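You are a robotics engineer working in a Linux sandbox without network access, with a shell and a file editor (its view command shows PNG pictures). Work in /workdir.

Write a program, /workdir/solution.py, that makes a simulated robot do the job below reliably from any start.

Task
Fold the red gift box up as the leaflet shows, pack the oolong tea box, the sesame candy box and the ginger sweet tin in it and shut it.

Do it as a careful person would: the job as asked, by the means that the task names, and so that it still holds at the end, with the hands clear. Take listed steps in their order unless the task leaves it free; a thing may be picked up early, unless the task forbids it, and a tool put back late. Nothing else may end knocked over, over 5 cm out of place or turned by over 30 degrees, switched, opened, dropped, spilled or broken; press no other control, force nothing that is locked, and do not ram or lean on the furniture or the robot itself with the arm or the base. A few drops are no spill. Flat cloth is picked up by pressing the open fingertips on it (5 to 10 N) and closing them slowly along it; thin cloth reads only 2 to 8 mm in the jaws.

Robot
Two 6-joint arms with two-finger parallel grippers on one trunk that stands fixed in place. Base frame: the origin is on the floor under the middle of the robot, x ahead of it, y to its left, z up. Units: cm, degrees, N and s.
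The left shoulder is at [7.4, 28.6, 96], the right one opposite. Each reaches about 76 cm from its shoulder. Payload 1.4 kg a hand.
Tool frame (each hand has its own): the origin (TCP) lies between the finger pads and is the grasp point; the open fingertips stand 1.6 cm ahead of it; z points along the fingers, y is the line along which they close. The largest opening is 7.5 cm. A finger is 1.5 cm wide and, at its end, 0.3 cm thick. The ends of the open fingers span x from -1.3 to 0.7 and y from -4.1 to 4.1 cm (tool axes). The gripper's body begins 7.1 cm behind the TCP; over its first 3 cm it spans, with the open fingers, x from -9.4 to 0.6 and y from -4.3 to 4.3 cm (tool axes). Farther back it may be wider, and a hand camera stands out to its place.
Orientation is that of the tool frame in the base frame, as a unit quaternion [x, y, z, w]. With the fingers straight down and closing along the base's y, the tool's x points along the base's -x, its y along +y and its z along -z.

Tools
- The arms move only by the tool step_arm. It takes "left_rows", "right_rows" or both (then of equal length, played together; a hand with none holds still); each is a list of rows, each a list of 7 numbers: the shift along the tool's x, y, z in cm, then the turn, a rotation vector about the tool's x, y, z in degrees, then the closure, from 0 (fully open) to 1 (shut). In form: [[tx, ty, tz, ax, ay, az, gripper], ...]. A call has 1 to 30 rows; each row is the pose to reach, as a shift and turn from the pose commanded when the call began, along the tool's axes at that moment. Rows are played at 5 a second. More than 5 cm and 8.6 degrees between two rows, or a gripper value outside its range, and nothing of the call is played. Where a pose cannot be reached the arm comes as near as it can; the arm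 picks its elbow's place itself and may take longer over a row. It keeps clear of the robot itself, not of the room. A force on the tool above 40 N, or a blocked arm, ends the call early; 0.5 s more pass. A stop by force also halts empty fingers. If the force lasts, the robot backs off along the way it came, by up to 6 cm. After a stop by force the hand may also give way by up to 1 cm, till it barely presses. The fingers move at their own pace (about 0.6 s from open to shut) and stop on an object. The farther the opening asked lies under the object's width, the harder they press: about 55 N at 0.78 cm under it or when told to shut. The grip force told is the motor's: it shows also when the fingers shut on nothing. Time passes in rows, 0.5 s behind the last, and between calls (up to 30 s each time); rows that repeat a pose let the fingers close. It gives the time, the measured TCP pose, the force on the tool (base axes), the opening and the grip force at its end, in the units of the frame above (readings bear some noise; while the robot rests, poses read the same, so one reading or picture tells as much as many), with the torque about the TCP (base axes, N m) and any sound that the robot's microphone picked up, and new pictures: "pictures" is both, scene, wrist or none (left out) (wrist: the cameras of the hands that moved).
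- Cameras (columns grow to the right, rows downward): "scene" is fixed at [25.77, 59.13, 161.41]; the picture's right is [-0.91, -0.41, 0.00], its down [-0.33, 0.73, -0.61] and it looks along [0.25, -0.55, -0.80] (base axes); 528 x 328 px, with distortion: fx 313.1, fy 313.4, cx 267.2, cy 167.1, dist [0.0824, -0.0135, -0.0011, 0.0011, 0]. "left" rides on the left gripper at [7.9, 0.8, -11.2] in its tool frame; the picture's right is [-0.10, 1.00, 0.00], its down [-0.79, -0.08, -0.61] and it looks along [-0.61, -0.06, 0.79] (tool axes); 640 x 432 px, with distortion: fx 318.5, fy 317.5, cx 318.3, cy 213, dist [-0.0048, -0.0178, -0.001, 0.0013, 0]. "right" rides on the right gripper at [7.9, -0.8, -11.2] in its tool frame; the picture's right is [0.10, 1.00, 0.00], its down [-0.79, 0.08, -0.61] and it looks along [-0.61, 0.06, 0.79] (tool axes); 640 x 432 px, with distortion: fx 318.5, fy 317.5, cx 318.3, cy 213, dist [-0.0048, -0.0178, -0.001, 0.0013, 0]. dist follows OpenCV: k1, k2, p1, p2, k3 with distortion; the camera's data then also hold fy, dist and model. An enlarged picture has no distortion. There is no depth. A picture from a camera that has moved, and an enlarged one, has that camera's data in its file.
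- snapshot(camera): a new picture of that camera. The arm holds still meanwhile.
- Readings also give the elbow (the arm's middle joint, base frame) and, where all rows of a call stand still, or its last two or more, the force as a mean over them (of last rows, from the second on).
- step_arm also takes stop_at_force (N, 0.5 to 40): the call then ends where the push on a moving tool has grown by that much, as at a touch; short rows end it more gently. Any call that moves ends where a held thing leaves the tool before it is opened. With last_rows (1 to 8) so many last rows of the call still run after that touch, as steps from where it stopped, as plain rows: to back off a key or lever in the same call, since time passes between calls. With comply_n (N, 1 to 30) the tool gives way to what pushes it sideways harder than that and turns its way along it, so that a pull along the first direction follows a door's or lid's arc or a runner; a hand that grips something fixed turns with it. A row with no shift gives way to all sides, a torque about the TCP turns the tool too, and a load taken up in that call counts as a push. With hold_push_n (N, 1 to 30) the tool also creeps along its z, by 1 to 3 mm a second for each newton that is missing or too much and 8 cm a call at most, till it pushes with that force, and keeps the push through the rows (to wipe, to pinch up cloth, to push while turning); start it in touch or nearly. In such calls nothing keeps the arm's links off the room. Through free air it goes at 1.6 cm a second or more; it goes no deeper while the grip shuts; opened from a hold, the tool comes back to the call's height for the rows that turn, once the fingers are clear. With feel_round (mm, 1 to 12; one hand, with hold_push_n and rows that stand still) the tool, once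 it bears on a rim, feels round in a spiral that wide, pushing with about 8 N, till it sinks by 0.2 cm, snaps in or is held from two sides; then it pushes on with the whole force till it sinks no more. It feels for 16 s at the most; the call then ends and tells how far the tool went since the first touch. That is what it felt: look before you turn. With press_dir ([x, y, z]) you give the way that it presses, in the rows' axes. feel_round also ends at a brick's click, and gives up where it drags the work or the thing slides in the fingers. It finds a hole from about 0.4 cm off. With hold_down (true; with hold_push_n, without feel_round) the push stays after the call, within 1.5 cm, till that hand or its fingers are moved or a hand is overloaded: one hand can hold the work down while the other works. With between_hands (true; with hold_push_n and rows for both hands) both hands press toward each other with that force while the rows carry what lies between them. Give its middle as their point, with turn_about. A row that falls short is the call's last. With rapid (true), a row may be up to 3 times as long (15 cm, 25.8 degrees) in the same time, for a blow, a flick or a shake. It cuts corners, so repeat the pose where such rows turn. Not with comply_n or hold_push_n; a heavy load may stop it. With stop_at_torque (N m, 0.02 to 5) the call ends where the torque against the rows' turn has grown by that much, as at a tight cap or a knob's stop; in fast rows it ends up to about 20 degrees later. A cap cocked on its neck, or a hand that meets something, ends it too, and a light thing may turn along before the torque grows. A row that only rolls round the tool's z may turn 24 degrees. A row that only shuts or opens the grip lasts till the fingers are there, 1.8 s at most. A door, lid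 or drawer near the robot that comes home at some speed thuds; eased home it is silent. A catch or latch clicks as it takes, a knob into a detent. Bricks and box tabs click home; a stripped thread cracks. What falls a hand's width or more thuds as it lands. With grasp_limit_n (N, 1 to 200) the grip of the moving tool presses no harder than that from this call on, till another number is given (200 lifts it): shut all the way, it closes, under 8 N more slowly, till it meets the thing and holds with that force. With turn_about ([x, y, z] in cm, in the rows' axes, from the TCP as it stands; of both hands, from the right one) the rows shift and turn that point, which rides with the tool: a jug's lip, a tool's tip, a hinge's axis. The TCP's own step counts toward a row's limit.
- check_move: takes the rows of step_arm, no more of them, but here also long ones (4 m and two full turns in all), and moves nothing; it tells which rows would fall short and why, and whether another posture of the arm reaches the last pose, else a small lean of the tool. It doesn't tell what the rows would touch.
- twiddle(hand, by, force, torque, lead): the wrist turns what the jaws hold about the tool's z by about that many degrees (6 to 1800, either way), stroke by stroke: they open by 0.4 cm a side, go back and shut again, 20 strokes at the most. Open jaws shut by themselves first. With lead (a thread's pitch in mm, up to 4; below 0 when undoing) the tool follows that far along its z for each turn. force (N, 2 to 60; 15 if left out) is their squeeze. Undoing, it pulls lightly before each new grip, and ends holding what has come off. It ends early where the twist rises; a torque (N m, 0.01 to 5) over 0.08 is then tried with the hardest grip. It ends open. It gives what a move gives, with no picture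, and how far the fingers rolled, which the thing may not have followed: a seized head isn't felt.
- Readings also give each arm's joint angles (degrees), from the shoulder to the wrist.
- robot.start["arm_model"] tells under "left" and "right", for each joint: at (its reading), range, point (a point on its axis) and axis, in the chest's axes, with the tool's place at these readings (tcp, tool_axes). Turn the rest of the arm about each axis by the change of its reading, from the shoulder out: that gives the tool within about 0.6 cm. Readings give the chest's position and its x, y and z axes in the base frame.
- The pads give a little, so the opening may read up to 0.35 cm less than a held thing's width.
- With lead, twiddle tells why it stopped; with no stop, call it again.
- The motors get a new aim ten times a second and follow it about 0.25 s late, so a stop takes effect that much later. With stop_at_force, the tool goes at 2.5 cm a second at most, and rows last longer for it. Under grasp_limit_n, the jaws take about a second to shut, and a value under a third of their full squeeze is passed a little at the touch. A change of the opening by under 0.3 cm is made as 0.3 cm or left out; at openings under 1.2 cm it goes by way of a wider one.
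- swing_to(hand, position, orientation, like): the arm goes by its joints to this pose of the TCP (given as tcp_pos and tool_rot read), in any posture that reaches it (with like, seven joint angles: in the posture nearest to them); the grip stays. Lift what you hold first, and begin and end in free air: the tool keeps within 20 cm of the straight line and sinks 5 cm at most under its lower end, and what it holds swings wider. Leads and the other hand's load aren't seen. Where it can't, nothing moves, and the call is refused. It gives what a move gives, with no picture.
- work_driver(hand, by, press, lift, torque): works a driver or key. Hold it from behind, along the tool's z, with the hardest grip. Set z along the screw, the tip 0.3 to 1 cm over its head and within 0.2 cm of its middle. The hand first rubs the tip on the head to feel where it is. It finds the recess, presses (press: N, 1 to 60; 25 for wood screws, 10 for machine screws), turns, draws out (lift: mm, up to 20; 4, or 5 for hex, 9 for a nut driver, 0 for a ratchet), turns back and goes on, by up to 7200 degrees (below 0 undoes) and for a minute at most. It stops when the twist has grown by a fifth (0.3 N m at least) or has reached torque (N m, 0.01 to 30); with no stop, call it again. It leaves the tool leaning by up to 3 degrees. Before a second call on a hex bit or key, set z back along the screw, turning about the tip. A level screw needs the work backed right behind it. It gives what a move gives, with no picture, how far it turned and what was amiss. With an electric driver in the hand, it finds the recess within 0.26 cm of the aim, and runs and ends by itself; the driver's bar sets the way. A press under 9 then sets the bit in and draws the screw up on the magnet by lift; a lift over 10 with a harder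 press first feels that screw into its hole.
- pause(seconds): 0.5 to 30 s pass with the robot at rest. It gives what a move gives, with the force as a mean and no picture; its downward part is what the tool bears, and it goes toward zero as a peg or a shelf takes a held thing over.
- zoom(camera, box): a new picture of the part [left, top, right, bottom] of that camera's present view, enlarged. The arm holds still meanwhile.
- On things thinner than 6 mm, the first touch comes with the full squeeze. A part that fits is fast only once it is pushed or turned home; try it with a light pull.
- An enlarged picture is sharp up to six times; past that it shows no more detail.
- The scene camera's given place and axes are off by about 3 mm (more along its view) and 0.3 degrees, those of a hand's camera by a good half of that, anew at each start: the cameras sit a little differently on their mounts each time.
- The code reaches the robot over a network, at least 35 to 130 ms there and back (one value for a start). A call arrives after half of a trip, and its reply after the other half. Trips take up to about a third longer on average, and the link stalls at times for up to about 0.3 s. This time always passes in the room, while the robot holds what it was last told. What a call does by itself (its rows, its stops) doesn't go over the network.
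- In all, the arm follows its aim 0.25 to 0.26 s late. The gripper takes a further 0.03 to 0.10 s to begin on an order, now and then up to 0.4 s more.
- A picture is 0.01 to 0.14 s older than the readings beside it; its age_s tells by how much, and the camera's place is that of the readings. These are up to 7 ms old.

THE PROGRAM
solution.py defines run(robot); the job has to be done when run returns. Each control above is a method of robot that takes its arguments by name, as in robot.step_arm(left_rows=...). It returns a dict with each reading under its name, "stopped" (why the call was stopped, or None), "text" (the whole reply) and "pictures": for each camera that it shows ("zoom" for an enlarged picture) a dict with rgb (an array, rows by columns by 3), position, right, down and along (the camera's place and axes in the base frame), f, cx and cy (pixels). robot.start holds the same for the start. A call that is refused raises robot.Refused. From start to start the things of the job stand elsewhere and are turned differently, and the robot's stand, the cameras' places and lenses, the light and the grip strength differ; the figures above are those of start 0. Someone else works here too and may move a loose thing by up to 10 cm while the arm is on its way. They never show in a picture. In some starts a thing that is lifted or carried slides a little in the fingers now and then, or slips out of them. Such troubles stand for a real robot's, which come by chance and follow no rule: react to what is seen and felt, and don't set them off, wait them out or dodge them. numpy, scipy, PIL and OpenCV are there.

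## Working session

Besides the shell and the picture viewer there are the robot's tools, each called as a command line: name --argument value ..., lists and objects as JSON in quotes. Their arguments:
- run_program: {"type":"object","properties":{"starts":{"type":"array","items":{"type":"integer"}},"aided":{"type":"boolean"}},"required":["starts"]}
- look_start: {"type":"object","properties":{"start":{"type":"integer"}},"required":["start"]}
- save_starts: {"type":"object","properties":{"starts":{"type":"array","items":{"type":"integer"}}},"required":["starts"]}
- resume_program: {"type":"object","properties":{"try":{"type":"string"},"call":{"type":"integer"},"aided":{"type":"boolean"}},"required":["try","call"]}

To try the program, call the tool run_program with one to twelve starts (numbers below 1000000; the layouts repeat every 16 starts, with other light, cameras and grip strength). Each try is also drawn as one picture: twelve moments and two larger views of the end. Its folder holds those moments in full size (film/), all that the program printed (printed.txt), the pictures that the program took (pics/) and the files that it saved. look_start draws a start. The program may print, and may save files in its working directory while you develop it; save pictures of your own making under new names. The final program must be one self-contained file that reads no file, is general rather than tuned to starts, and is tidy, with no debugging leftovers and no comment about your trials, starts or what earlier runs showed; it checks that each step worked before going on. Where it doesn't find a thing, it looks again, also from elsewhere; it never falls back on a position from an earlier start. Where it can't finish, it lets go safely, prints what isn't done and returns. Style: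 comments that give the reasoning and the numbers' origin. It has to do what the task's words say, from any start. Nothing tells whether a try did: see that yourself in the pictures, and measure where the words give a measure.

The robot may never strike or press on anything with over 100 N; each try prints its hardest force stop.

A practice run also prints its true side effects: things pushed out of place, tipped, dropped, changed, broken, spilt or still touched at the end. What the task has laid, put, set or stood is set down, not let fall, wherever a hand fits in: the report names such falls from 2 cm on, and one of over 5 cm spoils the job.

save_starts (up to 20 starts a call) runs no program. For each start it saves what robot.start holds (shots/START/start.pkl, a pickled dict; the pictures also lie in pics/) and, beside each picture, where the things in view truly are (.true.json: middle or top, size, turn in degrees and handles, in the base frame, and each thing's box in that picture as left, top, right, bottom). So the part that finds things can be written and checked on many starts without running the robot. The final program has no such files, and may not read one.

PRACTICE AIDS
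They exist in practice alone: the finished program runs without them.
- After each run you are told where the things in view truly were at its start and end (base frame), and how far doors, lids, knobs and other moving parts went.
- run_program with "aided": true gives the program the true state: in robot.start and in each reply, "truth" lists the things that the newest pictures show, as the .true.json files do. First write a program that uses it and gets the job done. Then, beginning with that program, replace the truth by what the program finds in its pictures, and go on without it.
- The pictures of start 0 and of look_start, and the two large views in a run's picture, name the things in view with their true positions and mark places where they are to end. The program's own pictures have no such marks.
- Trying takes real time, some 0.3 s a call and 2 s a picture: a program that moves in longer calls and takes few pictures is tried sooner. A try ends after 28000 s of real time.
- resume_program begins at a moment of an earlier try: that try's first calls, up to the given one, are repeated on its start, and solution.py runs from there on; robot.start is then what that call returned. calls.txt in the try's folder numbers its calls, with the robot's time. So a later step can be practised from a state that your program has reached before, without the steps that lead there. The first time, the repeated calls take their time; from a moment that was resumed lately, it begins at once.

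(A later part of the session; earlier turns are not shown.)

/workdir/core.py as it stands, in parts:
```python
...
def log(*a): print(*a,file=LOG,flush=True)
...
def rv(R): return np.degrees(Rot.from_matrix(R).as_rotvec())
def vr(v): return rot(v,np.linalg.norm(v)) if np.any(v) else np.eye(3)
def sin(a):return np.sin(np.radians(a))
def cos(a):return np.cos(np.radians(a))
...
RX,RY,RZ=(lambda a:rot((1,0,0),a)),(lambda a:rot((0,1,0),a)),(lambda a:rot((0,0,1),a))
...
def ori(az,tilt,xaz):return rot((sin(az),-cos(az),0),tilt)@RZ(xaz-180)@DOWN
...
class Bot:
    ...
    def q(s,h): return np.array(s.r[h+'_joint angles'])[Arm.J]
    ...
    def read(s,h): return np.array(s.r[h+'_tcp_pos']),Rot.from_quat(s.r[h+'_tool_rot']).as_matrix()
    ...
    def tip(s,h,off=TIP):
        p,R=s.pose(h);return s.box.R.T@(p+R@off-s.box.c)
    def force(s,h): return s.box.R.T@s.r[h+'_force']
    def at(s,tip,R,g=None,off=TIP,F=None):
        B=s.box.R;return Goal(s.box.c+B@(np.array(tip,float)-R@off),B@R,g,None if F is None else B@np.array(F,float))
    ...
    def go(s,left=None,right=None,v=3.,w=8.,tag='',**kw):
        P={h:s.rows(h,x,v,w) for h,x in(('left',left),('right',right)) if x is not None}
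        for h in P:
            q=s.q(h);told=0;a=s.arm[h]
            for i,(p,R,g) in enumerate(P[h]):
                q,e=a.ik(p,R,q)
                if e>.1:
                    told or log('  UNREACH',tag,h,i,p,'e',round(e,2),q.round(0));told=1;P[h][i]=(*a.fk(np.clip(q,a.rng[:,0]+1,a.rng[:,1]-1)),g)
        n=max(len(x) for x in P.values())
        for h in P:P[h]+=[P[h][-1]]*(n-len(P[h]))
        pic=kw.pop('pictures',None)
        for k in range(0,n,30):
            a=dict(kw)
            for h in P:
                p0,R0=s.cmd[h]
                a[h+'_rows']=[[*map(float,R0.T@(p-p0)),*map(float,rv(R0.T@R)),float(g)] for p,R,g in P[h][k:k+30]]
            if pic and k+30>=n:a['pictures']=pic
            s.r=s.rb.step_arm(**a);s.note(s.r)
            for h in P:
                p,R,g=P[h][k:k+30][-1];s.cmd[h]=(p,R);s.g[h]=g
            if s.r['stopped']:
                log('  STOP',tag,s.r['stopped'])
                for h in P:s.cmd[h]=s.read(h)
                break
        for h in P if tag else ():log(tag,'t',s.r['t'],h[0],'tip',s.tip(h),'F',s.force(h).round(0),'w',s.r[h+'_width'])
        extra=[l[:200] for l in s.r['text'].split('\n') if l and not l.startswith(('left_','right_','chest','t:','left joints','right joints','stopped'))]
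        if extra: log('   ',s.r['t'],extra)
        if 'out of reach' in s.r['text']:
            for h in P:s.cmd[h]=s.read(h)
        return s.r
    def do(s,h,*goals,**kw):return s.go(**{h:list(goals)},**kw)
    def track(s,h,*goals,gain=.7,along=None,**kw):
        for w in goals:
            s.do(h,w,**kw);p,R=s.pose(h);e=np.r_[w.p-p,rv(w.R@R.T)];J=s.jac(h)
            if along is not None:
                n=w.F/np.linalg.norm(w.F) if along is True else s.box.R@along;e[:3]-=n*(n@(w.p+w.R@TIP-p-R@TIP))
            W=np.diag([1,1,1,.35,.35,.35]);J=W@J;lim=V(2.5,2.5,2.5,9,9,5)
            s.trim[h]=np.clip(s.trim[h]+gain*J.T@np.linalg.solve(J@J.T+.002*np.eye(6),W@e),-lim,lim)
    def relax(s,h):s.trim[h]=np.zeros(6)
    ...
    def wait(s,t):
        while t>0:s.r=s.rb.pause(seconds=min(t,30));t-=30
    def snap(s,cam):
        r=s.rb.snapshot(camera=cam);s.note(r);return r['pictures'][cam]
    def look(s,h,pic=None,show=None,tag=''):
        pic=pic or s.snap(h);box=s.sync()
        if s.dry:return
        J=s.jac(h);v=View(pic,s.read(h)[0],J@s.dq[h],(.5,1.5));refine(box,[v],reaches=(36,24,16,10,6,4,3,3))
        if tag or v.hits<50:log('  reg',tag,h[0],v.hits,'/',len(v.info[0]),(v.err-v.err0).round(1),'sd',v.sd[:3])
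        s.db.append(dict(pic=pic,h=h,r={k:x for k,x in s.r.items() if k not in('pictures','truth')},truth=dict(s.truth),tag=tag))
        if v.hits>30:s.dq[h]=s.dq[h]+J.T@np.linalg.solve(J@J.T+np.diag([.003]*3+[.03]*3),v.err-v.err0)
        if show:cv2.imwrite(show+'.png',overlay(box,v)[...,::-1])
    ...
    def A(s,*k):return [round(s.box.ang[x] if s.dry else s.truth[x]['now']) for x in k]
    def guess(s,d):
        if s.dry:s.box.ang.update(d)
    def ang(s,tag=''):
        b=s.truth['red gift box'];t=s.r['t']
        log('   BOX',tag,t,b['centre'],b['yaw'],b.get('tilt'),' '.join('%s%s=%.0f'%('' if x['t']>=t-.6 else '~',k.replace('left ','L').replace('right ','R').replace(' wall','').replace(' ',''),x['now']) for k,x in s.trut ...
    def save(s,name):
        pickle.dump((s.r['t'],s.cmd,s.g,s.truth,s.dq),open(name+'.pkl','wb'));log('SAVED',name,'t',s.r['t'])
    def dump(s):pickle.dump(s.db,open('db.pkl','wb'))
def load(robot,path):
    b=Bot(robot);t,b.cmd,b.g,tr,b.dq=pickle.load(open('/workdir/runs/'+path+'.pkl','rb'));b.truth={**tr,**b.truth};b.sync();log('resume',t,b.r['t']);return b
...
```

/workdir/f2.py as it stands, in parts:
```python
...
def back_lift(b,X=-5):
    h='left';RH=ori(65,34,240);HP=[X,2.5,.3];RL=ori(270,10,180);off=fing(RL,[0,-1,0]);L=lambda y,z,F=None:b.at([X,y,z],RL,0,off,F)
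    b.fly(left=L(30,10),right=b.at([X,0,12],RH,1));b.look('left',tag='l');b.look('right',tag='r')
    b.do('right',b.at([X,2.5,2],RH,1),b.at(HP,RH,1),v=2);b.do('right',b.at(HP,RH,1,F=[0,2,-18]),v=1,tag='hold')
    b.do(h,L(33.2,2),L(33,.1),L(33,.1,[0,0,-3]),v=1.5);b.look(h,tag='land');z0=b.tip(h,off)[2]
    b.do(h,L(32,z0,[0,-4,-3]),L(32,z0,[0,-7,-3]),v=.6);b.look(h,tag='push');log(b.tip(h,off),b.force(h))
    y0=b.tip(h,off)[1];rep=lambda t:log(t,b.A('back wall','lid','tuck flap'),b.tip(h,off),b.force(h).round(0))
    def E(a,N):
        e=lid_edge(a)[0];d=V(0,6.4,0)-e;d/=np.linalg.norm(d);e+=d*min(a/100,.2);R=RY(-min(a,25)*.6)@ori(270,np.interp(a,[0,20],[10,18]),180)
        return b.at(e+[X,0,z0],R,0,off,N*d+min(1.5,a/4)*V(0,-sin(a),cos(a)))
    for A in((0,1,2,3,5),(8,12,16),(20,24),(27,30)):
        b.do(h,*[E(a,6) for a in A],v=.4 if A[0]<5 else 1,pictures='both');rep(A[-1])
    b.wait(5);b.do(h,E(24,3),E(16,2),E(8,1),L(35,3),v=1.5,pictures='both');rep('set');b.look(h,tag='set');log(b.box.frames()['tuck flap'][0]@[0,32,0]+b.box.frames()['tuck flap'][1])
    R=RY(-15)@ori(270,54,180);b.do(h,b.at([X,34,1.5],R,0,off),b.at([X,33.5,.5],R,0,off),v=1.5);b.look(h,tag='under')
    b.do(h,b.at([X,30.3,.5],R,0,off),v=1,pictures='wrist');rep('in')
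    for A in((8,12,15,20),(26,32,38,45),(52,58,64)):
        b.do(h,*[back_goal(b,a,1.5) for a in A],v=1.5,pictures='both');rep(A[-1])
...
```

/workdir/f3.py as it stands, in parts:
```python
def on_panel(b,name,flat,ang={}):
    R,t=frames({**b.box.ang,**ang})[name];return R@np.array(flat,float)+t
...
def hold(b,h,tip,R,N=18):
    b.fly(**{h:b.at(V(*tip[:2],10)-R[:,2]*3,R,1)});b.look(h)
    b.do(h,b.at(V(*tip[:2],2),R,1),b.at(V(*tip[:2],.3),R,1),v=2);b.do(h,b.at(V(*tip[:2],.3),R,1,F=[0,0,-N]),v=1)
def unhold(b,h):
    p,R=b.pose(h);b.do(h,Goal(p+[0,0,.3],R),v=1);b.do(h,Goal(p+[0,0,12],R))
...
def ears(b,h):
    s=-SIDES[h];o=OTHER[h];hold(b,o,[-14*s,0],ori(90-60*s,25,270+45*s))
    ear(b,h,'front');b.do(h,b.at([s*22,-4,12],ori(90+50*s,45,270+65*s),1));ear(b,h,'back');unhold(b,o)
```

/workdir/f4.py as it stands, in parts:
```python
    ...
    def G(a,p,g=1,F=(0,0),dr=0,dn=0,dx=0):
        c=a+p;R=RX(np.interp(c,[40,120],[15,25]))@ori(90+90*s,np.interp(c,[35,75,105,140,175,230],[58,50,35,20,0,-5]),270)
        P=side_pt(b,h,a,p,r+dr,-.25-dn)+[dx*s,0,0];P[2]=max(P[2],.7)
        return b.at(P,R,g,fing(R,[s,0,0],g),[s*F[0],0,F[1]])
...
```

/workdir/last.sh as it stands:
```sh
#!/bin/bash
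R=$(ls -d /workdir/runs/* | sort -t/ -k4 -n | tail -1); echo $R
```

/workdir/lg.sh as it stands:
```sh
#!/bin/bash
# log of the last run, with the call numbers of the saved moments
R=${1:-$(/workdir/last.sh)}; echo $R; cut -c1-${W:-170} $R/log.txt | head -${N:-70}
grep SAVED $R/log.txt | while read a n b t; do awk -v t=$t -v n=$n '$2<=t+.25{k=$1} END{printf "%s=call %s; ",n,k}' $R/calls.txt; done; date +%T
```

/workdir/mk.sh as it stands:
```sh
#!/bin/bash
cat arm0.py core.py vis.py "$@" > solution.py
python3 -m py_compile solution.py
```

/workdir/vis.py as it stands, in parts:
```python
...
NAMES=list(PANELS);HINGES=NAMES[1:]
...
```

resume_program --try "039_start15" --call 162 --aided true

```text
start 15: the program ran to its end; ended at 432 s after 51 calls; force stops 0; side effects: gift box is still touched; gift box right inner is still touched; picture: runs/040_start15/film.png
truly, at the start (base frame, cm): red gift box middle [48.7, 10.7, 74.1], turned 4.0 degrees; oolong tea box middle [50.7, -26.3, 75.5], turned 30.0 degrees; red gift box inside top [48.7, 11.1, 74.3], turned 4.0 degrees; sesame candy box middle [46.9, -19.7, 75.3], turned 30.0 degrees; ginger sweet tin middle [43.0, -12.9, 75.3], turned 30.0 degrees; red gift box left wall top middle [31.3, 9.5, 74.1], turned to 0.0 degrees (shut 90.0, open 0.0); red gift box left outer wall middle [35.0, 9.7, 74.1], turned to 0.0 degrees (shut 90.0, open 0.0); red gift box left inner wall middle [27.6, 9.2, 74.1], turned to 0.0 degrees (shut 90.0, open 0.0); red gift box left back ear middle [35.2, 19.4, 74.1], turned to 0.0 degrees (shut 90.0, open 0.0); red gift box left front ear middle [36.6, 0.1, 74.1], turned to -0.0 degrees (shut 90.0, open 0.0); red gift box left lid wing middle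 [35.6, 29.3, 74.1], turned to 0.0 degrees (shut 90.0, open 0.0); red gift box back wall middle [48.0, 20.5, 74.1], turned to -0.0 degrees (shut 90.0, open 0.0); red gift box front wall middle [49.4, 1.0, 74.1], turned to 0.0 degrees (shut 90.0, open 0.0); red gift box lid middle [47.3, 30.1, 74.1], turned to 0.0 degrees (shut 90.0, open 0.0); red gift box right outer wall middle [62.4, 11.7, 74.1], turned to 0.0 degrees (shut 90.0, open 0.0); red gift box right back ear middle [60.9, 21.3, 74.1], turned to 0.0 degrees (shut 90.0, open 0.0)
truly, at the end (base frame, cm): red gift box middle [41.0, 22.4, 74.1], turned -82.0 degrees; oolong tea box middle [50.7, -26.3, 75.5], turned 30.0 degrees; red gift box inside top [41.4, 22.5, 74.3], turned -82.0 degrees; sesame candy box middle [46.9, -19.7, 75.3], turned 30.0 degrees; ginger sweet tin middle [43.0, -12.9, 75.3], turned 30.0 degrees; red gift box right inner wall middle [42.6, 10.3, 83.0], turned to 68.7 degrees (shut 90.0, open 0.0); red gift box front wall middle [34.0, 21.5, 77.5], turned to 79.0 degrees (shut 90.0, open 0.0); red gift box back wall middle [48.5, 23.4, 77.4], turned to 70.9 degrees (shut 90.0, open 0.0); red gift box right front ear middle [38.2, 12.0, 77.9], turned to 90.0 degrees (shut 90.0, open 0.0); red gift box right wall top middle [42.9, 8.4, 80.2], turned to 3.8 degrees (shut 90.0, open 0.0); red gift box left outer wall middle [39.2, 36.1, 74.2], turned to 0.0 degrees (shut 90.0, open 0.0); red gift box right outer wall middle [42.6, 10.4, 77.0], turned to 57.0 degrees (shut 90.0, open 0.0); red gift box left front ear middle [32.3, 34.3, 77.4], turned to 0.1 degrees (shut 90.0, open 0.0); red gift box right back ear middle [47.0, 13.1, 78.2], turned to 89.4 degrees (shut 90.0, open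 0.0); red gift box left back ear middle [46.7, 36.2, 77.2], turned to 0.0 degrees (shut 90.0, open 0.0); red gift box right lid wing middle [51.4, 12.0, 86.9], turned to -1.4 degrees (shut 90.0, open 0.0)
truly, parts that move: red gift box left wall top turns from 90 (shut) to 0 (open) degrees: 0 at the start, 0 to 0.3 on the way, 0.3 at the end; red gift box left outer wall turns from 90 (shut) to 0 (open) degrees: 0 at the start, 0 to 0 on the way, 0 at the end; red gift box left inner wall turns from 90 (shut) to 0 (open) degrees: 0 at the start, 0 to 0 on the way, 0 at the end; red gift box left back ear turns from 90 (shut) to 0 (open) degrees: 0 at the start, 0 to 0 on the way, 0 at the end; red gift box left front ear turns from 90 (shut) to 0 (open) degrees: -0 at the start, -0 to 0.1 on the way, 0.1 at the end; red gift box left lid wing turns from 90 (shut) to 0 (open) degrees: 0 at the start, 0 to 0 on the way, 0 at the end; red gift box back wall turns from 90 (shut) to 0 (open) degrees: -0 at the start, -0 to 70.9 on the way, 70.9 at the end; red gift box front wall turns from 90 (shut) to 0 (open) degrees: 0 at the start, 0 to 79.2 on the way, 79 at the end
```

```bash
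cd /workdir && ./lg.sh
```

```text
/workdir/runs/040_start15
resume 391.5 391.6
  reg roll r 31 / 265 [-0.1 -0.2  0.3 -0.4  1.1  0.1] sd [0.17 0.39 0.16]
in [0, 2, 28] [79, 67, 90, 82] [23.53 -0.16  1.58] [ 0.  0. -0. -0.  0.  0.] 0.0
rise [46, 14, 58] [79, 67, 90, 82] [13.5  -0.07 10.6 ] [ 1. -0. -1. -0. -0.  1.] 0.0
up [83, 14, 63] [79, 67, 90, 86] [ 6.48  0.05 10.36] [ 0.  1. -0.  0.  1.  0.] 7.46
92 [88, 14, 88] [79, 67, 90, 89] [ 5.48 -0.02  7.86] [-0.  1. -0.  1.  1.  0.] 7.46
112 [91, 9, 95] [79, 67, 93, 93] [5.43 0.18 7.41] [ 0.  2.  1. -0.  1.  0.] 7.46
128 [92, 10, 96] [79, 67, 103, 96] [5.32 0.18 7.  ] [-0.  2.  2. -0.  2.  0.] 7.44
145 [92, 10, 97] [79, 68, 99, 94] [5.53 0.2  6.8 ] [-1.  2.  2. -1.  3.  0.] 7.46
SAVED rolled t 415.4
w 5.5 [92, 10, 98] [79, 68, 98, 94] [5.57 0.29 6.64] [-2.  2.  2. -1.  4. -0.] 5.47
w 3.6 [91, 6, 105] [79, 68, 92, 91] [6.54 0.32 6.52] [-1.  2.  2. -2.  5.  0.] 4.99
w 2.4 [90, 6, 106] [79, 69, 90, 90] [7.3  0.39 6.51] [-2.  2.  2. -4.  6. -0.] 4.87
w 1.6 [90, 6, 107] [79, 69, 90, 90] [7.87 0.45 6.44] [-2.  2.  2. -4.  6. -1.] 4.63
w 1.0 [90, 7, 108] [79, 70, 90, 90] [8.35 0.62 6.44] [-2.  2.  2. -5.  6. -2.] 4.37
w 0.0 [90, 7, 108] [79, 70, 90, 90] [8.92 0.7  6.41] [-2.  2.  2. -5.  6. -2.] 4.22
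   BOX side 431.5 [41.0, 22.4, 74.1] -82.0 0 back=71 front=79 ~lid=17 Router=57 Rbackear=89 Rfrontear=90 Rwalltop=4 Rinner=69
SAVED side t 431.5
rolled=call 192; side=call 213; 06:43:06
```

```bash
cd /workdir
cat > e15.py <<'E'
def run(robot):
    b=load(robot,'033_start15/front');b.skip=NAMES;h='right';X=-2;A=lambda:b.A('front wall','left front ear','right front ear')
    hold(b,'left',[-6,4.5],ori(275,45,180),16)
    def W(a,F=0,r=5):
        R=ori(90,np.interp(a,[100,150],[28,15]),180);return b.at(on_panel(b,'front wall',[X,-6.4-r,-.45],{'front wall':a}),R,1,F=[0,F*sin(a),F*cos(a)])
    b.do(h,W(50,0,9));b.look(h);b.do(h,W(60))
    for a,t in((145,30),(155,30),(168,30)):
        a0=A()[0];b.track(h,*[W(x,6) for x in np.r_[np.arange(a0,a-3,12),a,a,a]],v=1.5);b.snap(h);a1=A();f=b.force(h).round(0);b.wait(t);b.snap(h);a2=A();b.relax(h)
        b.do(h,*[W(x) for x in np.arange(a-10,60,-10)],v=1.5,pictures='both');log(a,a1,f,a2,'free',A(),b.r['t'])
    a0=A()[0];b.do(h,W(60,0,10),W(a0+30,0,10),W(a0+30,0,6))
    for a in(a0-10,a0-20,a0-30):
        R=ori(90,10,180);G=lambda x:b.at(on_panel(b,'front wall',[X,-12,.45],{'front wall':x}),R,1)
        b.track(h,G(a+10),G(a),G(a),v=1);b.snap(h);a1=A();b.relax(h);b.do(h,G(a0+25),v=1,pictures='both');log('back',a1,A())
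E
./mk.sh f1.py f2.py f3.py f4.py e15.py; FROM=033_start15/front python3 fake.py 15
```

```text
  UNREACH  right 0 [46.81  5.95 79.91] e 0.12 [34. 83. 14. 73. 72. 31.]
  UNREACH  right 0 [46.74  6.86 79.29] e 1.08 [35. 78. 25. 67. 75. 33.]
  UNREACH  right 0 [46.71  7.26 78.92] e 1.62 [36. 77. 27. 66. 76. 33.]
  UNREACH  right 0 [46.05  6.78 78.83] e 0.46 [36. 81. 18. 71. 76. 33.]
  UNREACH  right 0 [46.05  6.78 78.83] e 0.46 [36. 81. 18. 71. 76. 33.]
  UNREACH  right 0 [46.08  6.44 79.12] e 0.16 [35. 83. 14. 73. 75. 33.]
  UNREACH  right 0 [46.81  5.95 79.91] e 0.12 [34. 83. 14. 73. 72. 31.]
  UNREACH  right 0 [46.74  6.86 79.29] e 1.08 [35. 78. 25. 67. 75. 33.]
  UNREACH  right 0 [46.28  6.93 78.84] e 0.75 [36. 79. 22. 69. 76. 33.]
  UNREACH  right 0 [45.89  7.12 78.25] e 0.73 [37. 8 dry run ok
```

resume_program --try "033_start15" --call 43 --aided true

```text
start 15: the program ran to its end; ended at 249 s after 64 calls; force stops 0; side effects: gift box is still touched; picture: runs/041_start15/film.png
truly, at the start (base frame, cm): red gift box middle [48.7, 10.7, 74.1], turned 4.0 degrees; oolong tea box middle [50.7, -26.3, 75.5], turned 30.0 degrees; red gift box inside top [48.7, 11.1, 74.3], turned 4.0 degrees; sesame candy box middle [46.9, -19.7, 75.3], turned 30.0 degrees; ginger sweet tin middle [43.0, -12.9, 75.3], turned 30.0 degrees; red gift box left wall top middle [31.3, 9.5, 74.1], turned to 0.0 degrees (shut 90.0, open 0.0); red gift box left outer wall middle [35.0, 9.7, 74.1], turned to 0.0 degrees (shut 90.0, open 0.0); red gift box left inner wall middle [27.6, 9.2, 74.1], turned to 0.0 degrees (shut 90.0, open 0.0); red gift box left back ear middle [35.2, 19.4, 74.1], turned to 0.0 degrees (shut 90.0, open 0.0); red gift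 box left front ear middle [36.6, 0.1, 74.1], turned to -0.0 degrees (shut 90.0, open 0.0); red gift box left lid wing middle [35.6, 29.3, 74.1], turned to 0.0 degrees (shut 90.0, open 0.0); red gift box back wall middle [48.0, 20.5, 74.1], turned to -0.0 degrees (shut 90.0, open 0.0); red gift box front wall middle [49.4, 1.0, 74.1], turned to 0.0 degrees (shut 90.0, open 0.0); red gift box lid middle [47.3, 30.1, 74.1], turned to 0.0 degrees (shut 90.0, open 0.0); red gift box right outer wall middle [62.4, 11.7, 74.1], turned to 0.0 degrees (shut 90.0, open 0.0); red gift box right back ear middle [60.9, 21.3, 74.1], turned to 0.0 degrees (shut 90.0, open 0.0)
truly, at the end (base frame, cm): red gift box middle [48.4, 10.5, 74.1], turned 3.0 degrees; oolong tea box middle [50.7, -26.3, 75.5], turned 30.0 degrees; red gift box inside top [48.4, 10.9, 74.3], turned 3.0 degrees; sesame candy box middle [46.9, -19.7, 75.3], turned 30.0 degrees; ginger sweet tin middle [43.0, -12.9, 75.3], turned 30.0 degrees; red gift box front wall middle [48.9, 2.7, 77.2], turned to 64.9 degrees (shut 90.0, open 0.0); red gift box back wall middle [47.8, 20.3, 74.1], turned to 0.0 degrees (shut 90.0, open 0.0); red gift box left back ear middle [35.0, 19.4, 74.2], turned to 0.0 degrees (shut 90.0, open 0.0); red gift box left front ear middle [36.0, 1.9, 77.1], turned to -1.2 degrees (shut 90.0, open 0.0); red gift box left outer wall middle [34.7, 9.7, 74.2], turned to 0.0 degrees (shut 90.0, open 0.0); red gift box left wall top middle [30.9, 9.5, 74.2], turned to -0.0 degrees (shut 90.0, open 0.0); red gift box left lid wing middle [35.5, 29.3, 74.2], turned to 0.0 degrees (shut 90.0, open 0.0); red gift box lid middle [47.2, 29.9, 74.1], turned to -0.0 degrees (shut 90.0, open 0.0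); red gift box left inner wall middle [27.3, 9.3, 74.2], turned to -0.0 degrees (shut 90.0, open 0.0); red gift box right front ear middle [61.7, 3.5, 77.1], turned to -1.2 degrees (shut 90.0, open 0.0); red gift box right back ear middle [60.7, 20.9, 74.2], turned to 0.0 degrees (shut 90.0, open 0.0)
truly, parts that move: red gift box left wall top turns from 90 (shut) to 0 (open) degrees: 0 at the start, 0 to 0 on the way, -0 at the end; red gift box left outer wall turns from 90 (shut) to 0 (open) degrees: 0 at the start, 0 to 0 on the way, 0 at the end; red gift box left inner wall turns from 90 (shut) to 0 (open) degrees: 0 at the start, 0 to 0 on the way, -0 at the end; red gift box left back ear turns from 90 (shut) to 0 (open) degrees: 0 at the start, 0 to 0 on the way, 0 at the end; red gift box left front ear turns from 90 (shut) to 0 (open) degrees: -0 at the start, -3.5 to -0 on the way, -1.2 at the end; red gift box left lid wing turns from 90 (shut) to 0 (open) degrees: 0 at the start, 0 to 0 on the way, 0 at the end; red gift box back wall turns from 90 (shut) to 0 (open) degrees: -0 at the start, -0 to -0 on the way, 0 at the end; red gift box front wall turns from 90 (shut) to 0 (open) degrees: 0 at the start, 0 to 136.4 on the way, 64.9 at the end
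```

```bash
cd /workdir && ./lg.sh
```

```text
/workdir/runs/041_start15
resume 95.3 95.4
  UNREACH  right 0 [45.9   6.57 78.25] e 0.11 [35. 84. 14. 72. 75. 33.]
  UNREACH  right 0 [45.94  7.66 77.67] e 1.23 [37. 78. 26. 66. 77. 34.]
  UNREACH  right 0 [44.63  7.1  76.65] e 0.56 [37. 83. 20. 70. 78. 34.]
  UNREACH  right 0 [42.69  6.92 75.99] e 1.68 [38. 78. 31. 70. 77. 35.]
  UNREACH  right 0 [41.8   6.5  75.96] e 0.44 [39. 88. 10. 80. 77. 35.]
  UNREACH  right 1 [43.18  6.54 77.16] e 0.17 [38. 85. 14. 77. 77. 34.]
145 [134, -1, -1] [-1. -5.  4.] [134, -1, -1] free [80, -1, -1] 145.2
  UNREACH  right 0 [45.9   6.43 77.96] e 0.17 [35. 84. 14. 72. 75. 33.]
  UNREACH  right 0 [45.87  7.51 77.38] e 1.31 [37. 78. 28. 65. 78. 34.]
  UNREACH  right 0 [44.44  6.87 75.99] e 0.78 [38. 82. 22. 70. 79. 34.]
  UNREACH  right 0 [42.38  7.   74.98] e 2.16 [39. 81. 27. 72. 79. 35.]
  UNREACH  right 0 [41.22  6.64 74.98] e 0.84 [40. 83. 23. 75. 79. 35.]
  UNREACH  right 1 [42.57  6.86 76.36] e 0.31 [39. 86. 14. 77. 79. 35.]
155 [135, -2, -2] [ 9. -2.  6.] [135, -2, -2] free [80, -1, -1] 187.2
  UNREACH  right 0 [45.88  6.45 78.03] e 0.16 [35. 84. 14. 72. 75. 33.]
  UNREACH  right 0 [45.95  7.62 77.42] e 1.32 [37. 78. 28. 65. 77. 34.]
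  UNREACH  right 0 [44.44  6.87 76.19] e 0.76 [38. 82. 22. 70. 79. 35.]
  UNREACH  right 0 [42.49  6.48 74.  ] e 2.25 [39. 82. 27. 72. 80. 35.]
  UNREACH  right 0 [41.22  6.08 73.82] e 0.92 [40. 84. 23. 74. 80. 35.]
  UNREACH  right 0 [40.47  6.75 73.74] e 0.92 [40. 84. 23. 74. 79. 36.]
  UNREACH  right 0 [39.88  7.38 73.89] e 0.92 [41. 84. 23. 74. 77. 36.]
  UNREACH  right 1 [41.28  7.4  75.14] e 0.33 [40. 87. 14. 77. 78. 36.]
168 [136, -3, -3] [ 9. -5.  9.] [136, -4, -4] free [81, -1, -1] 232.4
  UNREACH  right 4 [46.29  6.84 84.53] e 0.25 [34. 78. 14. 75. 70. 33.]
  UNREACH  right 0 [46.62  4.58 80.87] e 0.26 [34. 81. 14. 76. 77. 31.]
  UNREACH  right 0 [45.89  2.14 79.7 ] e 0.9 [34. 77. 23. 77. 84. 31.]
  UNREACH  right 0 [45.32  1.36 79.81] e 0.79 [34. 77. 23. 79. 84. 30.]
  UNREACH  right 0 [44.91  1.74 79.83] e 0.18 [35. 82. 14. 83. 84. 31.]
back [57, -1, -1] [65, -1, -1]
  UNREACH  right 1 [45.99  3.3  80.55] e 0.34 [35. 81. 14. 80. 83. 32.]
  UNREACH  right 0 [46.47  1.51 80.05] e 0.26 [33. 81. 14. 81. 83. 29.]
  UNREACH  right 0 [46.49  1.13 79.75] e 0.26 [33. 82. 14. 81. 83. 29.]
  UNREACH  right 0 [46.37  1.88 79.86] e 0.27 [34. 81. 14. 80. 83. 30.]
back [57, -1, -1] [65, -1, -1]
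  UNREACH  right 2 [46.18  2.42 80.35] e 0.14 [34. 81. 14. 80. 83. 31.]
  UNREACH  right 0 [46.89  1.27 79.81] e 0.28 [33. 81. 14. 80. 84. 29.]
back [52, -1, -1] [65, -1, -1]
06:49:19
```

```bash
cd /workdir && grep -l "16[0-9]" runs/0[23]*/log.txt | head; for r in runs/02[4-9]* runs/03[0-2]*; do echo $r; grep -E "held|BOX" $r/log.txt | cut -c1-150 | tail -5; done 2>/dev/null | tail -40
```

```text
runs/030_start0/log.txt
runs/032_start15/log.txt
runs/033_start15/log.txt
runs/035_start15/log.txt
runs/036_start15/log.txt
runs/039_start15/log.txt
runs/025_start15
   BOX [40.7, 8.3, 74.1] 1.0 0 {'front': 3.0}
runs/026_start15
   BOX [40.6, 8.2, 74.1] 2.0 0 {'front': 2.4}
runs/027_start15
held 18.9 free 18.9 later 18.9 [-2.91 -4.43  4.21] [-3.7 -2.3  0.4]
held 18.9 free 18.9 later 18.9 [-2.89 -3.57  4.06] [-4.1 -2.4  0.8]
held 18.9 free 18.9 later 18.9 [-3.   -2.53  4.08] [-1.1 -1.5 -0.7]
held 18.9 free 18.9 later 18.9 [-2.94 -1.5   3.7 ] [-4.4 -2.4  0.5]
   BOX [40.5, 8.2, 74.1] 2.0 0 {'front': 18.9}
runs/028_start15
120 held 70.7 free 61.5 later 60.5 [-3.54 -7.49  5.3 ] [ -4.3 -15.9  13. ]
130 held 70.7 free 63.4 later 62.4 [-3.6  -7.53  5.29] [ -3.4 -16.5  15.3]
140 held 72.5 free 64.9 later 64.3 [-3.63 -7.34  5.29] [ -3.4 -18.1  19.3]
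150 held 73.2 free 66.7 later 66.1 [-3.65 -7.21  5.32] [  0.4 -17.2  22.5]
   BOX [40.7, 8.7, 74.1] 1.0 0 {'front': 66.1}
runs/029_start0
120 held 108.9 free 61.4 later 61.2 [-3.07 -3.98  4.93] [-0.4 -4.6  0.8]
130 held 117.6 free 68.7 later 68.4 [-3.15 -3.56  4.22] [ 0.8 -4.1  3. ]
140 held 132.5 free 76.9 later 75.7 [-3.1  -2.27  4.06] [-3.3 -5.3  4. ]
150 held 136.4 free 88.8 later 87.0 [-2.95 -1.68  4.17] [ 0.6 -0.7  5.8]
   BOX [40.4, 8.5, 74.2] 0.0 0 {'L front ear': -1.1, 'front': 87.0, 'R front ear': -1.1}
runs/030_start0
160 0 held 142.4 142.4 free 83.1 later 83.1 [-2.65 -0.98  3.74] [-2.9 -5.9  9.9]
175 0 held 146.1 146.2 free 85.3 later 85.3 [-2.63 -0.84  3.36] [-3.7 -4.5 14.1]
190 0 held 149.6 149.9 free 88.0 later 88.0 [-2.58 -0.83  2.98] [-1.1 -2.4 16.9]
190 60 held 158.7 160.3 free 96.0 later 96.0 [-2.63 -0.43  2.3 ] [-2.4 -1.1 13.1]
   BOX [40.3, 8.0, 74.2] 1.0 0 {'L front ear': -43.3, 'front': 96.0, 'R front ear': -43.3}
runs/031_start15
100 60 held 118 119 free 70 205.4
100 120 held 118 120 free 70 332.5
100 240 held 117 119 free 70 581.7
100 480 held 116 119 free 70 1075.4
   BOX  1082.3 [47.7, 11.3, 74.1] 3.0 0 ~front=70
runs/032_start15
   BOX 122 141.6 [48.3, 11.9, 74.2] 2.0 0 front=72 lid=22
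   BOX 130 142.5 [48.3, 11.9, 74.2] 2.0 0 front=72 lid=22
   BOX held 178.7 [48.4, 11.9, 74.2] 2.0 0 front=72 lid=22
   BOX free 183.5 [48.4, 11.9, 74.2] 2.0 0 front=72 lid=22
   BOX end 193.8 [48.3, 11.8, 74.2] 3.0 0 front=72 lid=22
```

```bash
cd /workdir
sed -i 's/if e>.1:\n                    told/XX/' core.py && python3 - <<'E'
s=open('/workdir/core.py').read()
s=s.replace("told or log('  UNREACH',tag,h,i,p,'e',round(e,2),q.round(0));told=1;","told or e<.6 or log('  UNREACH',tag,h,i,p,'e',round(e,2),q.round(0));told=1;")
open('/workdir/core.py','w').write(s)
s=open('/workdir/f2.py').read()
i=s.index("    R=RY(-15)@ori(270,54,180)")
s=s[:i]+'''def press_wall(b,h,which,W,goal=148):
    """W(a,F): goal on the wall's outer face"""
    A=lambda:b.A(which+' wall','left %s ear'%which,'right %s ear'%which);F=8;b.relax(h)
    for i in range(9):
        b.do(h,W(goal-4,F),v=1);b.wait(1);b.snap(h);a=A();log('  press',F,a,b.tip(h),b.force(h).round(0))
        if a[0]>=goal-2 or b.dry and F>15:break
        F+=2.5
    b.wait(10);b.snap(h);log('  ',A())
    if A()[0]>=goal:b.do(h,W(goal-4,F-4),v=1)
    b.wait(20);b.snap(h);log('  held',A())
    b.do(h,W(goal-6,6),*[W(x,0) for x in np.arange(goal-10,70,-10)],v=1.5,pictures='both');log('  free',A())
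def front_press(b,X=-5):
    h='right';hold(b,'left',[X,5],ori(275,48,180),16);R=ori(72,32,190)
    W=lambda a,F=0,r=5.3:b.at(on_panel(b,'front wall',[X,-6.4-r,-.45],{'front wall':a}),R,1,F=[0,F*sin(a)*(1 if F<8 else .8),F*cos(a)])
    a0=b.A('front wall')[0];b.do(h,W(a0-30,0,9));b.look(h);b.do(h,W(a0-20));b.track(h,*[W(x,6) for x in np.arange(a0,135,12)],v=1.5)
    press_wall(b,h,'front',W);b.do(h,W(60,0,12));unhold(b,'left');b.guess({'front wall':90})
def back_turn(b,X=-5):
    h='left';RH=ori(65,34,240);rep=lambda t:log(t,b.A('back wall','lid','tuck flap'),b.tip(h),b.force(h).round(0),b.trim[h].round(0))
    a0,l0=b.A('back wall','lid')
    def G(a,r,F=0,l=None,dn=0):
        l=np.interp(r,[7,14,21],[0,9,12]) if l is None else l;name='back wall' if r<6.85 else 'lid'
        P=on_panel(b,name,[X,6.4+r,-.45-dn],{'back wall':a,'lid':l});P[2]=max(P[2],.7)
        return b.at(P,RY(-np.interp(a,[3,60,130],[15,25,12]))@ori(270,np.interp(a,[25,60,90,125],[55,45,35,30]),180),1,F=[0,-F*sin(a)*(1 if F<8 else .8),F*cos(a)])
    b.do(h,G(a0,29,l=l0,dn=1),v=2);b.look(h,tag='under');b.track(h,G(a0,27,l=l0,dn=2.5),G(a0,24.3,l=l0,dn=2),v=1.5);b.snap(h);rep('in')
    for A in(((a0+3,24),(a0+8,23.5),(22,23)),((30,22),(38,21),(46,20)),((55,19),(64,18))):
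        b.track(h,*[G(a,r,1) for a,r in A],v=2);b.snap('scene');rep(A[-1])
    b.relax(h);b.do(h,G(52,18,l=6),G(40,18,l=2),G(33,18,l=0),v=2)
    b.do('right',b.at([X,2.5,.5],RH,1),b.at([X,-1,12],RH,1),v=2);RH=ori(70,30,270);HP=[-19,1,.3]
    b.do('right',b.at([-19,-3,12],RH,1),b.at([-19,1,2],RH,1),v=2);b.look('right',tag='side');b.do('right',b.at(HP,RH,1),b.at(HP,RH,1,F=[0,0,-20]),v=1,tag='hold')
    for A in(((45,18),(58,18),(70,18),(82,17),(94,16)),((106,15),(118,14),(128,13)),((131,10.5),(132,8),(133,5.3))):
        b.track(h,*[G(a,r,30/r) for a,r in A],v=2);b.snap('scene');rep(A[-1])
    b.ang();press_wall(b,h,'back',lambda a,F:G(a,5.3,F));b.do(h,G(60,9,dn=3));unhold(b,'right');b.guess({'back wall':90,'lid':0});b.snap('scene');b.ang('end')
'''
open('/workdir/f2.py','w').write(s)
E
cat > e15.py <<'E'
def run(robot):
    b=load(robot,'033_start15/front');b.skip=NAMES
    front_press(b);b.save('front');back_lift(b);b.guess({'back wall':8,'lid':3});b.save('lifted');back_turn(b);b.save('back');b.dump()
E
./mk.sh f1.py f2.py f3.py f4.py e15.py; FROM=033_start15/front python3 fake.py 15
```

```text
call 43 ['right'] arms 20.2 body -0.0 9.0  b.do('right',b.at([-19,-3,12],RH,1),b.at([-19,1,2],RH,1),v=2);b.look('
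call 51 ['left'] arms 0.5 body 11.9 9.0  s.do(h,w,**kw);p,R=s.pose(h);e=np.r_[w.p-p,rv(w.R@R.T)];J=s.jac(h)
 dry run ok
```

resume_program --try "033_start15" --call 43 --aided true

```text
start 15: the program crashed; ended at 194 s after 59 calls; force stops 0; side effects: gift box is still touched; picture: runs/042_start15/film.png
truly, at the start (base frame, cm): red gift box middle [48.7, 10.7, 74.1], turned 4.0 degrees; oolong tea box middle [50.7, -26.3, 75.5], turned 30.0 degrees; red gift box inside top [48.7, 11.1, 74.3], turned 4.0 degrees; sesame candy box middle [46.9, -19.7, 75.3], turned 30.0 degrees; ginger sweet tin middle [43.0, -12.9, 75.3], turned 30.0 degrees; red gift box left wall top middle [31.3, 9.5, 74.1], turned to 0.0 degrees (shut 90.0, open 0.0); red gift box left outer wall middle [35.0, 9.7, 74.1], turned to 0.0 degrees (shut 90.0, open 0.0); red gift box left inner wall middle [27.6, 9.2, 74.1], turned to 0.0 degrees (shut 90.0, open 0.0); red gift box left back ear middle [35.2, 19.4, 74.1], turned to 0.0 degrees (shut 90.0, open 0.0); red gift box left front ear middle [36.6, 0.1, 74.1], turned to -0.0 degrees (shut 90.0, open 0.0); red gift box left lid wing middle [35.6, 29.3, 74.1], turned to 0.0 degrees (shut 90.0, open 0.0); red gift box back wall middle [48.0, 20.5, 74.1], turned to -0.0 degrees (shut 90.0, open 0.0); red gift box front wall middle [49.4, 1.0, 74.1], turned to 0.0 degrees (shut 90.0, open 0.0); red gift box lid middle [47.3, 30.1, 74.1], turned to 0.0 degrees (shut 90.0, open 0.0); red gift box right outer wall middle [62.4, 11.7, 74.1], turned to 0.0 degrees (shut 90.0, open 0.0); red gift box right back ear middle [60.9, 21.3, 74.1], turned to 0.0 degrees (shut 90.0, open 0.0)
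truly, at the end (base frame, cm): red gift box middle [48.5, 10.5, 74.1], turned 3.0 degrees; oolong tea box middle [50.7, -26.3, 75.5], turned 30.0 degrees; red gift box inside top [48.5, 10.9, 74.3], turned 3.0 degrees; sesame candy box middle [46.9, -19.7, 75.3], turned 30.0 degrees; red gift box tuck flap middle [46.8, 39.0, 76.2], turned to 0.6 degrees (shut 90.0, open 0.0); red gift box left outer wall middle [34.8, 9.7, 74.2], turned to 0.0 degrees (shut 90.0, open 0.0); red gift box front wall middle [48.9, 4.0, 77.5], turned to 88.9 degrees (shut 90.0, open 0.0); red gift box back wall middle [47.9, 20.3, 74.1], turned to -0.0 degrees (shut 90.0, open 0.0); red gift box left back ear middle [35.1, 19.4, 74.2], turned to 0.0 degrees (shut 90.0, open 0.0); red gift box left front ear middle [36.3, 2.4, 77.4], turned to -18.9 degrees (shut 90.0, open 0.0); red gift box lid middle [47.4, 29.9, 74.9], turned to 7.4 degrees (shut 90.0, open 0.0); red gift box left lid wing middle [35.6, 29.2, 75.0], turned to -0.0 degrees (shut 90.0, open 0.0); red gift box left inner wall middle [27.4, 9.2, 74.2], turned to -0.0 degrees (shut 90.0, open 0.0); red gift box right outer wall middle [62.2, 11.3, 74.2], turned to 0.0 degrees (shut 90.0, open 0.0); red gift box right back ear middle [60.8, 20.9, 74.2], turned to 0.0 degrees (shut 90.0, open 0.0); red gift box right front ear middle [61.7, 3.9, 77.4], turned to -18.9 degrees (shut 90.0, open 0.0)
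truly, parts that move: red gift box left wall top turns from 90 (shut) to 0 (open) degrees: 0 at the start, 0 to 0 on the way, -0 at the end; red gift box left outer wall turns from 90 (shut) to 0 (open) degrees: 0 at the start, 0 to 0 on the way, 0 at the end; red gift box left inner wall turns from 90 (shut) to 0 (open) degrees: 0 at the start, 0 to 0 on the way, -0 at the end; red gift box left back ear turns from 90 (shut) to 0 (open) degrees: 0 at the start, 0 to 0 on the way, 0 at the end; red gift box left front ear turns from 90 (shut) to 0 (open) degrees: -0 at the start, -36.7 to -0 on the way, -18.9 at the end; red gift box left lid wing turns from 90 (shut) to 0 (open) degrees: 0 at the start, 0 to 0 on the way, -0 at the end; red gift box back wall turns from 90 (shut) to 0 (open) degrees: -0 at the start, -0 to 13.1 on the way, -0 at the end; red gift box front wall turns from 90 (shut) to 0 (open) degrees: 0 at the start, 0 to 149 on the way, 88.9 at the end
Traceback (most recent call last):
  File "solution.py", line 519, in run
    front_press(b);b.save('front');back_lift(b);b.guess({'back wall':8,'lid':3});b.save('lifted');back_turn(b);b.save('back');b.dump()
                                                                                                  ~~~~~~~~~^^^
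  File "solution.py", line 431, in back_turn
    b.do(h,G(a0,29,l=l0,dn=1),v=2);b.look(h,tag='under');b.track(h,G(a0,27,l=l0,dn=2.5),G(a0,24.3,l=l0,dn=2),v=1.5);b.snap(h);rep('in')
    ~~~~^^^^^^^^^^^^^^^^^^^^^^^^^^
  File "solution.py", line 140, in do
    def do(s,h,*goals,**kw):return s.go(**{h:list(goals)},**kw)
                                   ~~~~^^^^^^^^^^^^^^^^^^^^^^^^
  File "solution.py", line 127, in go
    s.r=s.rb.step_arm(**a);s.note(s.r)
        ~~~~~~~~~~~~~^^^^^
Refused: row 6 steps farther than a row can; nothing moved
```

```bash
cd /workdir && ./lg.sh | grep -v "  reg"
```

```text
/workdir/runs/042_start15
resume 95.3 95.4
  press 8 [136, -3, -3] [-5.41 -3.9   3.02] [-3. -6.  6.]
  press 10.5 [138, -7, -7] [-5.45 -3.77  2.9 ] [-0. -7.  8.]
  press 13.0 [140, -10, -10] [-5.47 -3.68  2.8 ] [ 1. -7. 10.]
  press 15.5 [142, -14, -14] [-5.53 -3.59  2.71] [ 0. -8. 11.]
  press 18.0 [143, -18, -18] [-5.55 -3.49  2.62] [-0. -9. 14.]
  press 20.5 [145, -24, -24] [-5.58 -3.41  2.51] [ -0. -10.  14.]
  press 23.0 [147, -28, -28] [-5.61 -3.3   2.4 ] [  2. -10.  16.]
   [148, -33, -33]
  held [149, -37, -37]
  free [89, -19, -19]
SAVED front t 164.4
hold t 172.1 r tip [-5.14  2.46  0.53] F [-2. -3. 20.] w 0.0
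[-4.89 32.03 -0.  ] [-2.31  3.73  2.9 ]
5 [4, 5, 1] [-4.91 31.72  3.69] [ 2.  5. -0.]
16 [13, 16, 6] [-4.83 29.13 11.08] [2. 6. 1.]
24 [13, 27, 6] [-4.73 27.05 13.97] [3. 4. 1.]
30 [0, 7, 6] [-5.53 23.77 15.76] [2. 1. 0.]
set [0, 7, 1] [-4.95 34.67  3.13] [-3. -1. -1.]
[46.83 42.29 76.63]
SAVED lifted t 194.3
  UNREACH  left 5 [41.13 46.57 76.72] e 3.32 [-40.  80.  42.  88.  41. -60.]
front=call 85; lifted=call 101; 06:56:15
```

```bash
cd /workdir && python3 - <<'E'
s=open('core.py').read()
s=s.replace("        n=max(len(x) for x in P.values())\n","""            p0,R0=s.cmd[h];out=[]
            for p,R,g in P[h]:
                d=rv(R0.T@R);n=int(max(np.linalg.norm(p-p0)/4.9,np.linalg.norm(d)/8.5))+1
                out+=[(p0+(p-p0)*i/n,R0@vr(d*i/n),g) for i in range(1,n+1)];p0,R0=p,R
            P[h]=out
        n=max(len(x) for x in P.values())
""")
open('core.py','w').write(s)
s=open('f2.py').read()
s=s.replace("RY(-np.interp(a,[3,60,130],[15,25,12]))@ori(270,np.interp(a,[25,60,90,125],[55,45,35,30]),180)","RY(-np.interp(a,[3,60,130],[12,20,8]))@ori(np.interp(a,[40,130],[288,275]),np.interp(a,[25,60,90,125],[54,45,35,30]),np.interp(a,[40,130],[198,185]))")
s=s.replace("F=8;b.relax(h)","F=17;b.relax(h)").replace("F+=2.5","F+=2")
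open('f2.py','w').write(s)
E
cat > e15.py <<'E'
def run(robot):
    b=load(robot,'042_start15/lifted');b.skip=NAMES
    back_turn(b);b.save('back');b.dump()
E
./mk.sh f1.py f2.py f3.py f4.py e15.py; FROM=042_start15/lifted python3 fake.py 15
```

```text
call 15 ['right'] arms 20.1 body -0.0 9.0  b.do('right',b.at([-19,-3,12],RH,1),b.at([-19,1,2],RH,1),v=2);b.look('
call 22 ['left'] arms 0.1 body 13.5 9.0  s.do(h,w,**kw);p,R=s.pose(h);e=np.r_[w.p-p,rv(w.R@R.T)];J=s.jac(h)
 dry run ok
```

resume_program --try "042_start15" --call 101 --aided true

```text
start 15: the program ran to its end; ended at 292 s after 71 calls; force stops 0; side effects: none; picture: runs/043_start15/film.png
truly, at the start (base frame, cm): red gift box middle [48.7, 10.7, 74.1], turned 4.0 degrees; oolong tea box middle [50.7, -26.3, 75.5], turned 30.0 degrees; red gift box inside top [48.7, 11.1, 74.3], turned 4.0 degrees; sesame candy box middle [46.9, -19.7, 75.3], turned 30.0 degrees; ginger sweet tin middle [43.0, -12.9, 75.3], turned 30.0 degrees; red gift box left wall top middle [31.3, 9.5, 74.1], turned to 0.0 degrees (shut 90.0, open 0.0); red gift box left outer wall middle [35.0, 9.7, 74.1], turned to 0.0 degrees (shut 90.0, open 0.0); red gift box left inner wall middle [27.6, 9.2, 74.1], turned to 0.0 degrees (shut 90.0, open 0.0); red gift box left back ear middle [35.2, 19.4, 74.1], turned to 0.0 degrees (shut 90.0, open 0.0); red gift box left front ear middle [36.6, 0.1, 74.1], turned to -0.0 degrees (shut 90.0, open 0.0); red gift box left lid wing middle [35.6, 29.3, 74.1], turned to 0.0 degrees (shut 90.0, open 0.0); red gift box back wall middle [48.0, 20.5, 74.1], turned to -0.0 degrees (shut 90.0, open 0.0); red gift box front wall middle [49.4, 1.0, 74.1],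 turned to 0.0 degrees (shut 90.0, open 0.0); red gift box lid middle [47.3, 30.1, 74.1], turned to 0.0 degrees (shut 90.0, open 0.0); red gift box right outer wall middle [62.4, 11.7, 74.1], turned to 0.0 degrees (shut 90.0, open 0.0); red gift box right back ear middle [60.9, 21.3, 74.1], turned to 0.0 degrees (shut 90.0, open 0.0)
truly, at the end (base frame, cm): red gift box middle [48.5, 10.3, 74.2], turned 3.0 degrees; oolong tea box middle [50.7, -26.3, 75.5], turned 30.0 degrees; sesame candy box middle [46.9, -19.7, 75.3], turned 30.0 degrees; ginger sweet tin middle [43.0, -12.9, 75.3], turned 30.0 degrees; red gift box lid middle [47.9, 21.3, 82.3], turned to 88.8 degrees (shut 90.0, open 0.0); red gift box left lid wing middle [36.2, 21.0, 82.5], turned to -10.1 degrees (shut 90.0, open 0.0); red gift box back wall middle [48.0, 19.9, 75.2], turned to 18.5 degrees (shut 90.0, open 0.0); red gift box left back ear middle [35.2, 19.1, 75.2], turned to 0.0 degrees (shut 90.0, open 0.0); red gift box tuck flap middle [48.1, 18.9, 91.2], turned to -6.8 degrees (shut 90.0, open 0.0); red gift box left inner wall middle [27.4, 9.1, 74.1], turned to 0.3 degrees (shut 90.0, open 0.0); red gift box left wall top middle [31.1, 9.3, 74.2], turned to -0.3 degrees (shut 90.0, open 0.0); red gift box left outer wall middle [34.8, 9.5, 74.2], turned to 0.0 degrees (shut 90.0, open 0.0); red gift box left front ear middle [36.3, 1.5, 77.1], turned to -17.9 degrees (shut 90.0, open 0.0); red gift box right lid wing middle [59.6, 22.3, 82.5], turned to -10.1 degrees (shut 90.0, open 0.0); red gift box right back ear middle [60.9, 20.5, 75.2], turned to -0.0 degrees (shut 90.0, open 0.0); red gift box front wall middle [48.9, 3.0, 77.4], turned to 74.7 degrees (shut 90.0, open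 0.0)
truly, parts that move: red gift box left wall top turns from 90 (shut) to 0 (open) degrees: 0 at the start, -0.3 to 0.7 on the way, -0.3 at the end; red gift box left outer wall turns from 90 (shut) to 0 (open) degrees: 0 at the start, -2.3 to 0.2 on the way, 0 at the end; red gift box left inner wall turns from 90 (shut) to 0 (open) degrees: 0 at the start, 0 to 1.2 on the way, 0.3 at the end; red gift box left back ear turns from 90 (shut) to 0 (open) degrees: 0 at the start, 0 to 0 on the way, 0 at the end; red gift box left front ear turns from 90 (shut) to 0 (open) degrees: -0 at the start, -36.7 to -0 on the way, -17.9 at the end; red gift box left lid wing turns from 90 (shut) to 0 (open) degrees: 0 at the start, -22.3 to 0 on the way, -10.1 at the end; red gift box back wall turns from 90 (shut) to 0 (open) degrees: -0 at the start, -0 to 45.8 on the way, 18.5 at the end; red gift box front wall turns from 90 (shut) to 0 (open) degrees: 0 at the start, 0 to 149 on the way, 74.7 at the end
```

```bash
cd /workdir && ./lg.sh | grep -v "  reg"
```

```text
/workdir/runs/043_start15
resume 194.3 194.3
in [0, 7, 1] [-5.17 30.86  0.63] [ 0.  1. -2.] [ 0. -0.  0. -0. -0.  0.]
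(22, 23) [11, 26, 3] [-4.89 26.45 11.45] [ 3.  3. -1.] [ 0. -0.  0.  0. -0.  0.]
(46, 20) [23, 43, 4] [-5.06 18.7  15.99] [ 0.  3. -0.] [ 1. -0.  0. -0.  0.  1.]
(64, 18) [23, 68, 3] [-5.05 12.61 16.9 ] [2. 2. 0.] [0. 0. 0. 0. 0. 0.]
hold t 219.0 r tip [-19.42   0.57   0.24] F [-1. -0. 21.] w 0.0
(94, 16) [21, 102, 1] [-5.03  4.19 15.92] [-2.  2.  1.] [ 0.  1. -1.  1.  1.  0.]
    227.3 ['the right forearm leant on something, up to 7 N']
(128, 13) [17, 132, 1] [-5.14 -1.26 10.91] [-0.  5.  5.] [ 0.  1. -1. -1.  1.  0.]
    228.3 ['the right forearm leant on something, up to 5 N']
(133, 5.3) [26, 140, 2] [-4.46  0.96  6.18] [-2. -5.  8.] [-2.  2.  2.  3.  7. -2.]
   BOX  230.3 [48.6, 10.4, 74.2] 3.0 0 Lfrontear=-19 Llidwing=-8 back=26 front=89 lid=140 tuckflap=2 Rlidwing=-8 Rfrontear=-19
  press 17 [41, 0, 0] [-4.63 -0.61  4.32] [ 2. -2.  6.]
  press 19 [42, 0, 0] [-4.69 -0.72  4.07] [ 2. -1.  7.]
  press 21 [42, 0, 0] [-4.78 -0.82  3.92] [ 1. -1.  8.]
  press 23 [43, 0, 0] [-4.82 -0.84  3.78] [ 2. -1.  9.]
  press 25 [43, 0, 0] [-4.84 -0.85  3.68] [ 2. -0. 10.]
  press 27 [44, 0, 0] [-4.84 -0.91  3.54] [ 4. -0. 11.]
  press 29 [44, 0, 0] [-4.89 -0.95  3.36] [ 3.  0. 10.]
  press 31 [45, 0, 0] [-4.9  -0.99  3.21] [ 3.  1. 11.]
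  press 33 [46, 0, 0] [-4.91 -1.01  3.02] [ 4.  0. 11.]
   [46, 0, 0]
  held [46, 0, 0]
  free [20, 0, 0]
   BOX end 292.1 [48.5, 10.3, 74.2] 3.0 0 Lfrontear=-18 Llidwing=-10 back=18 front=75 lid=89 tuckflap=-7 Rlidwing=-10 ~Rfrontear=-19
SAVED back t 292.1
back=call 172; 07:01:50
```

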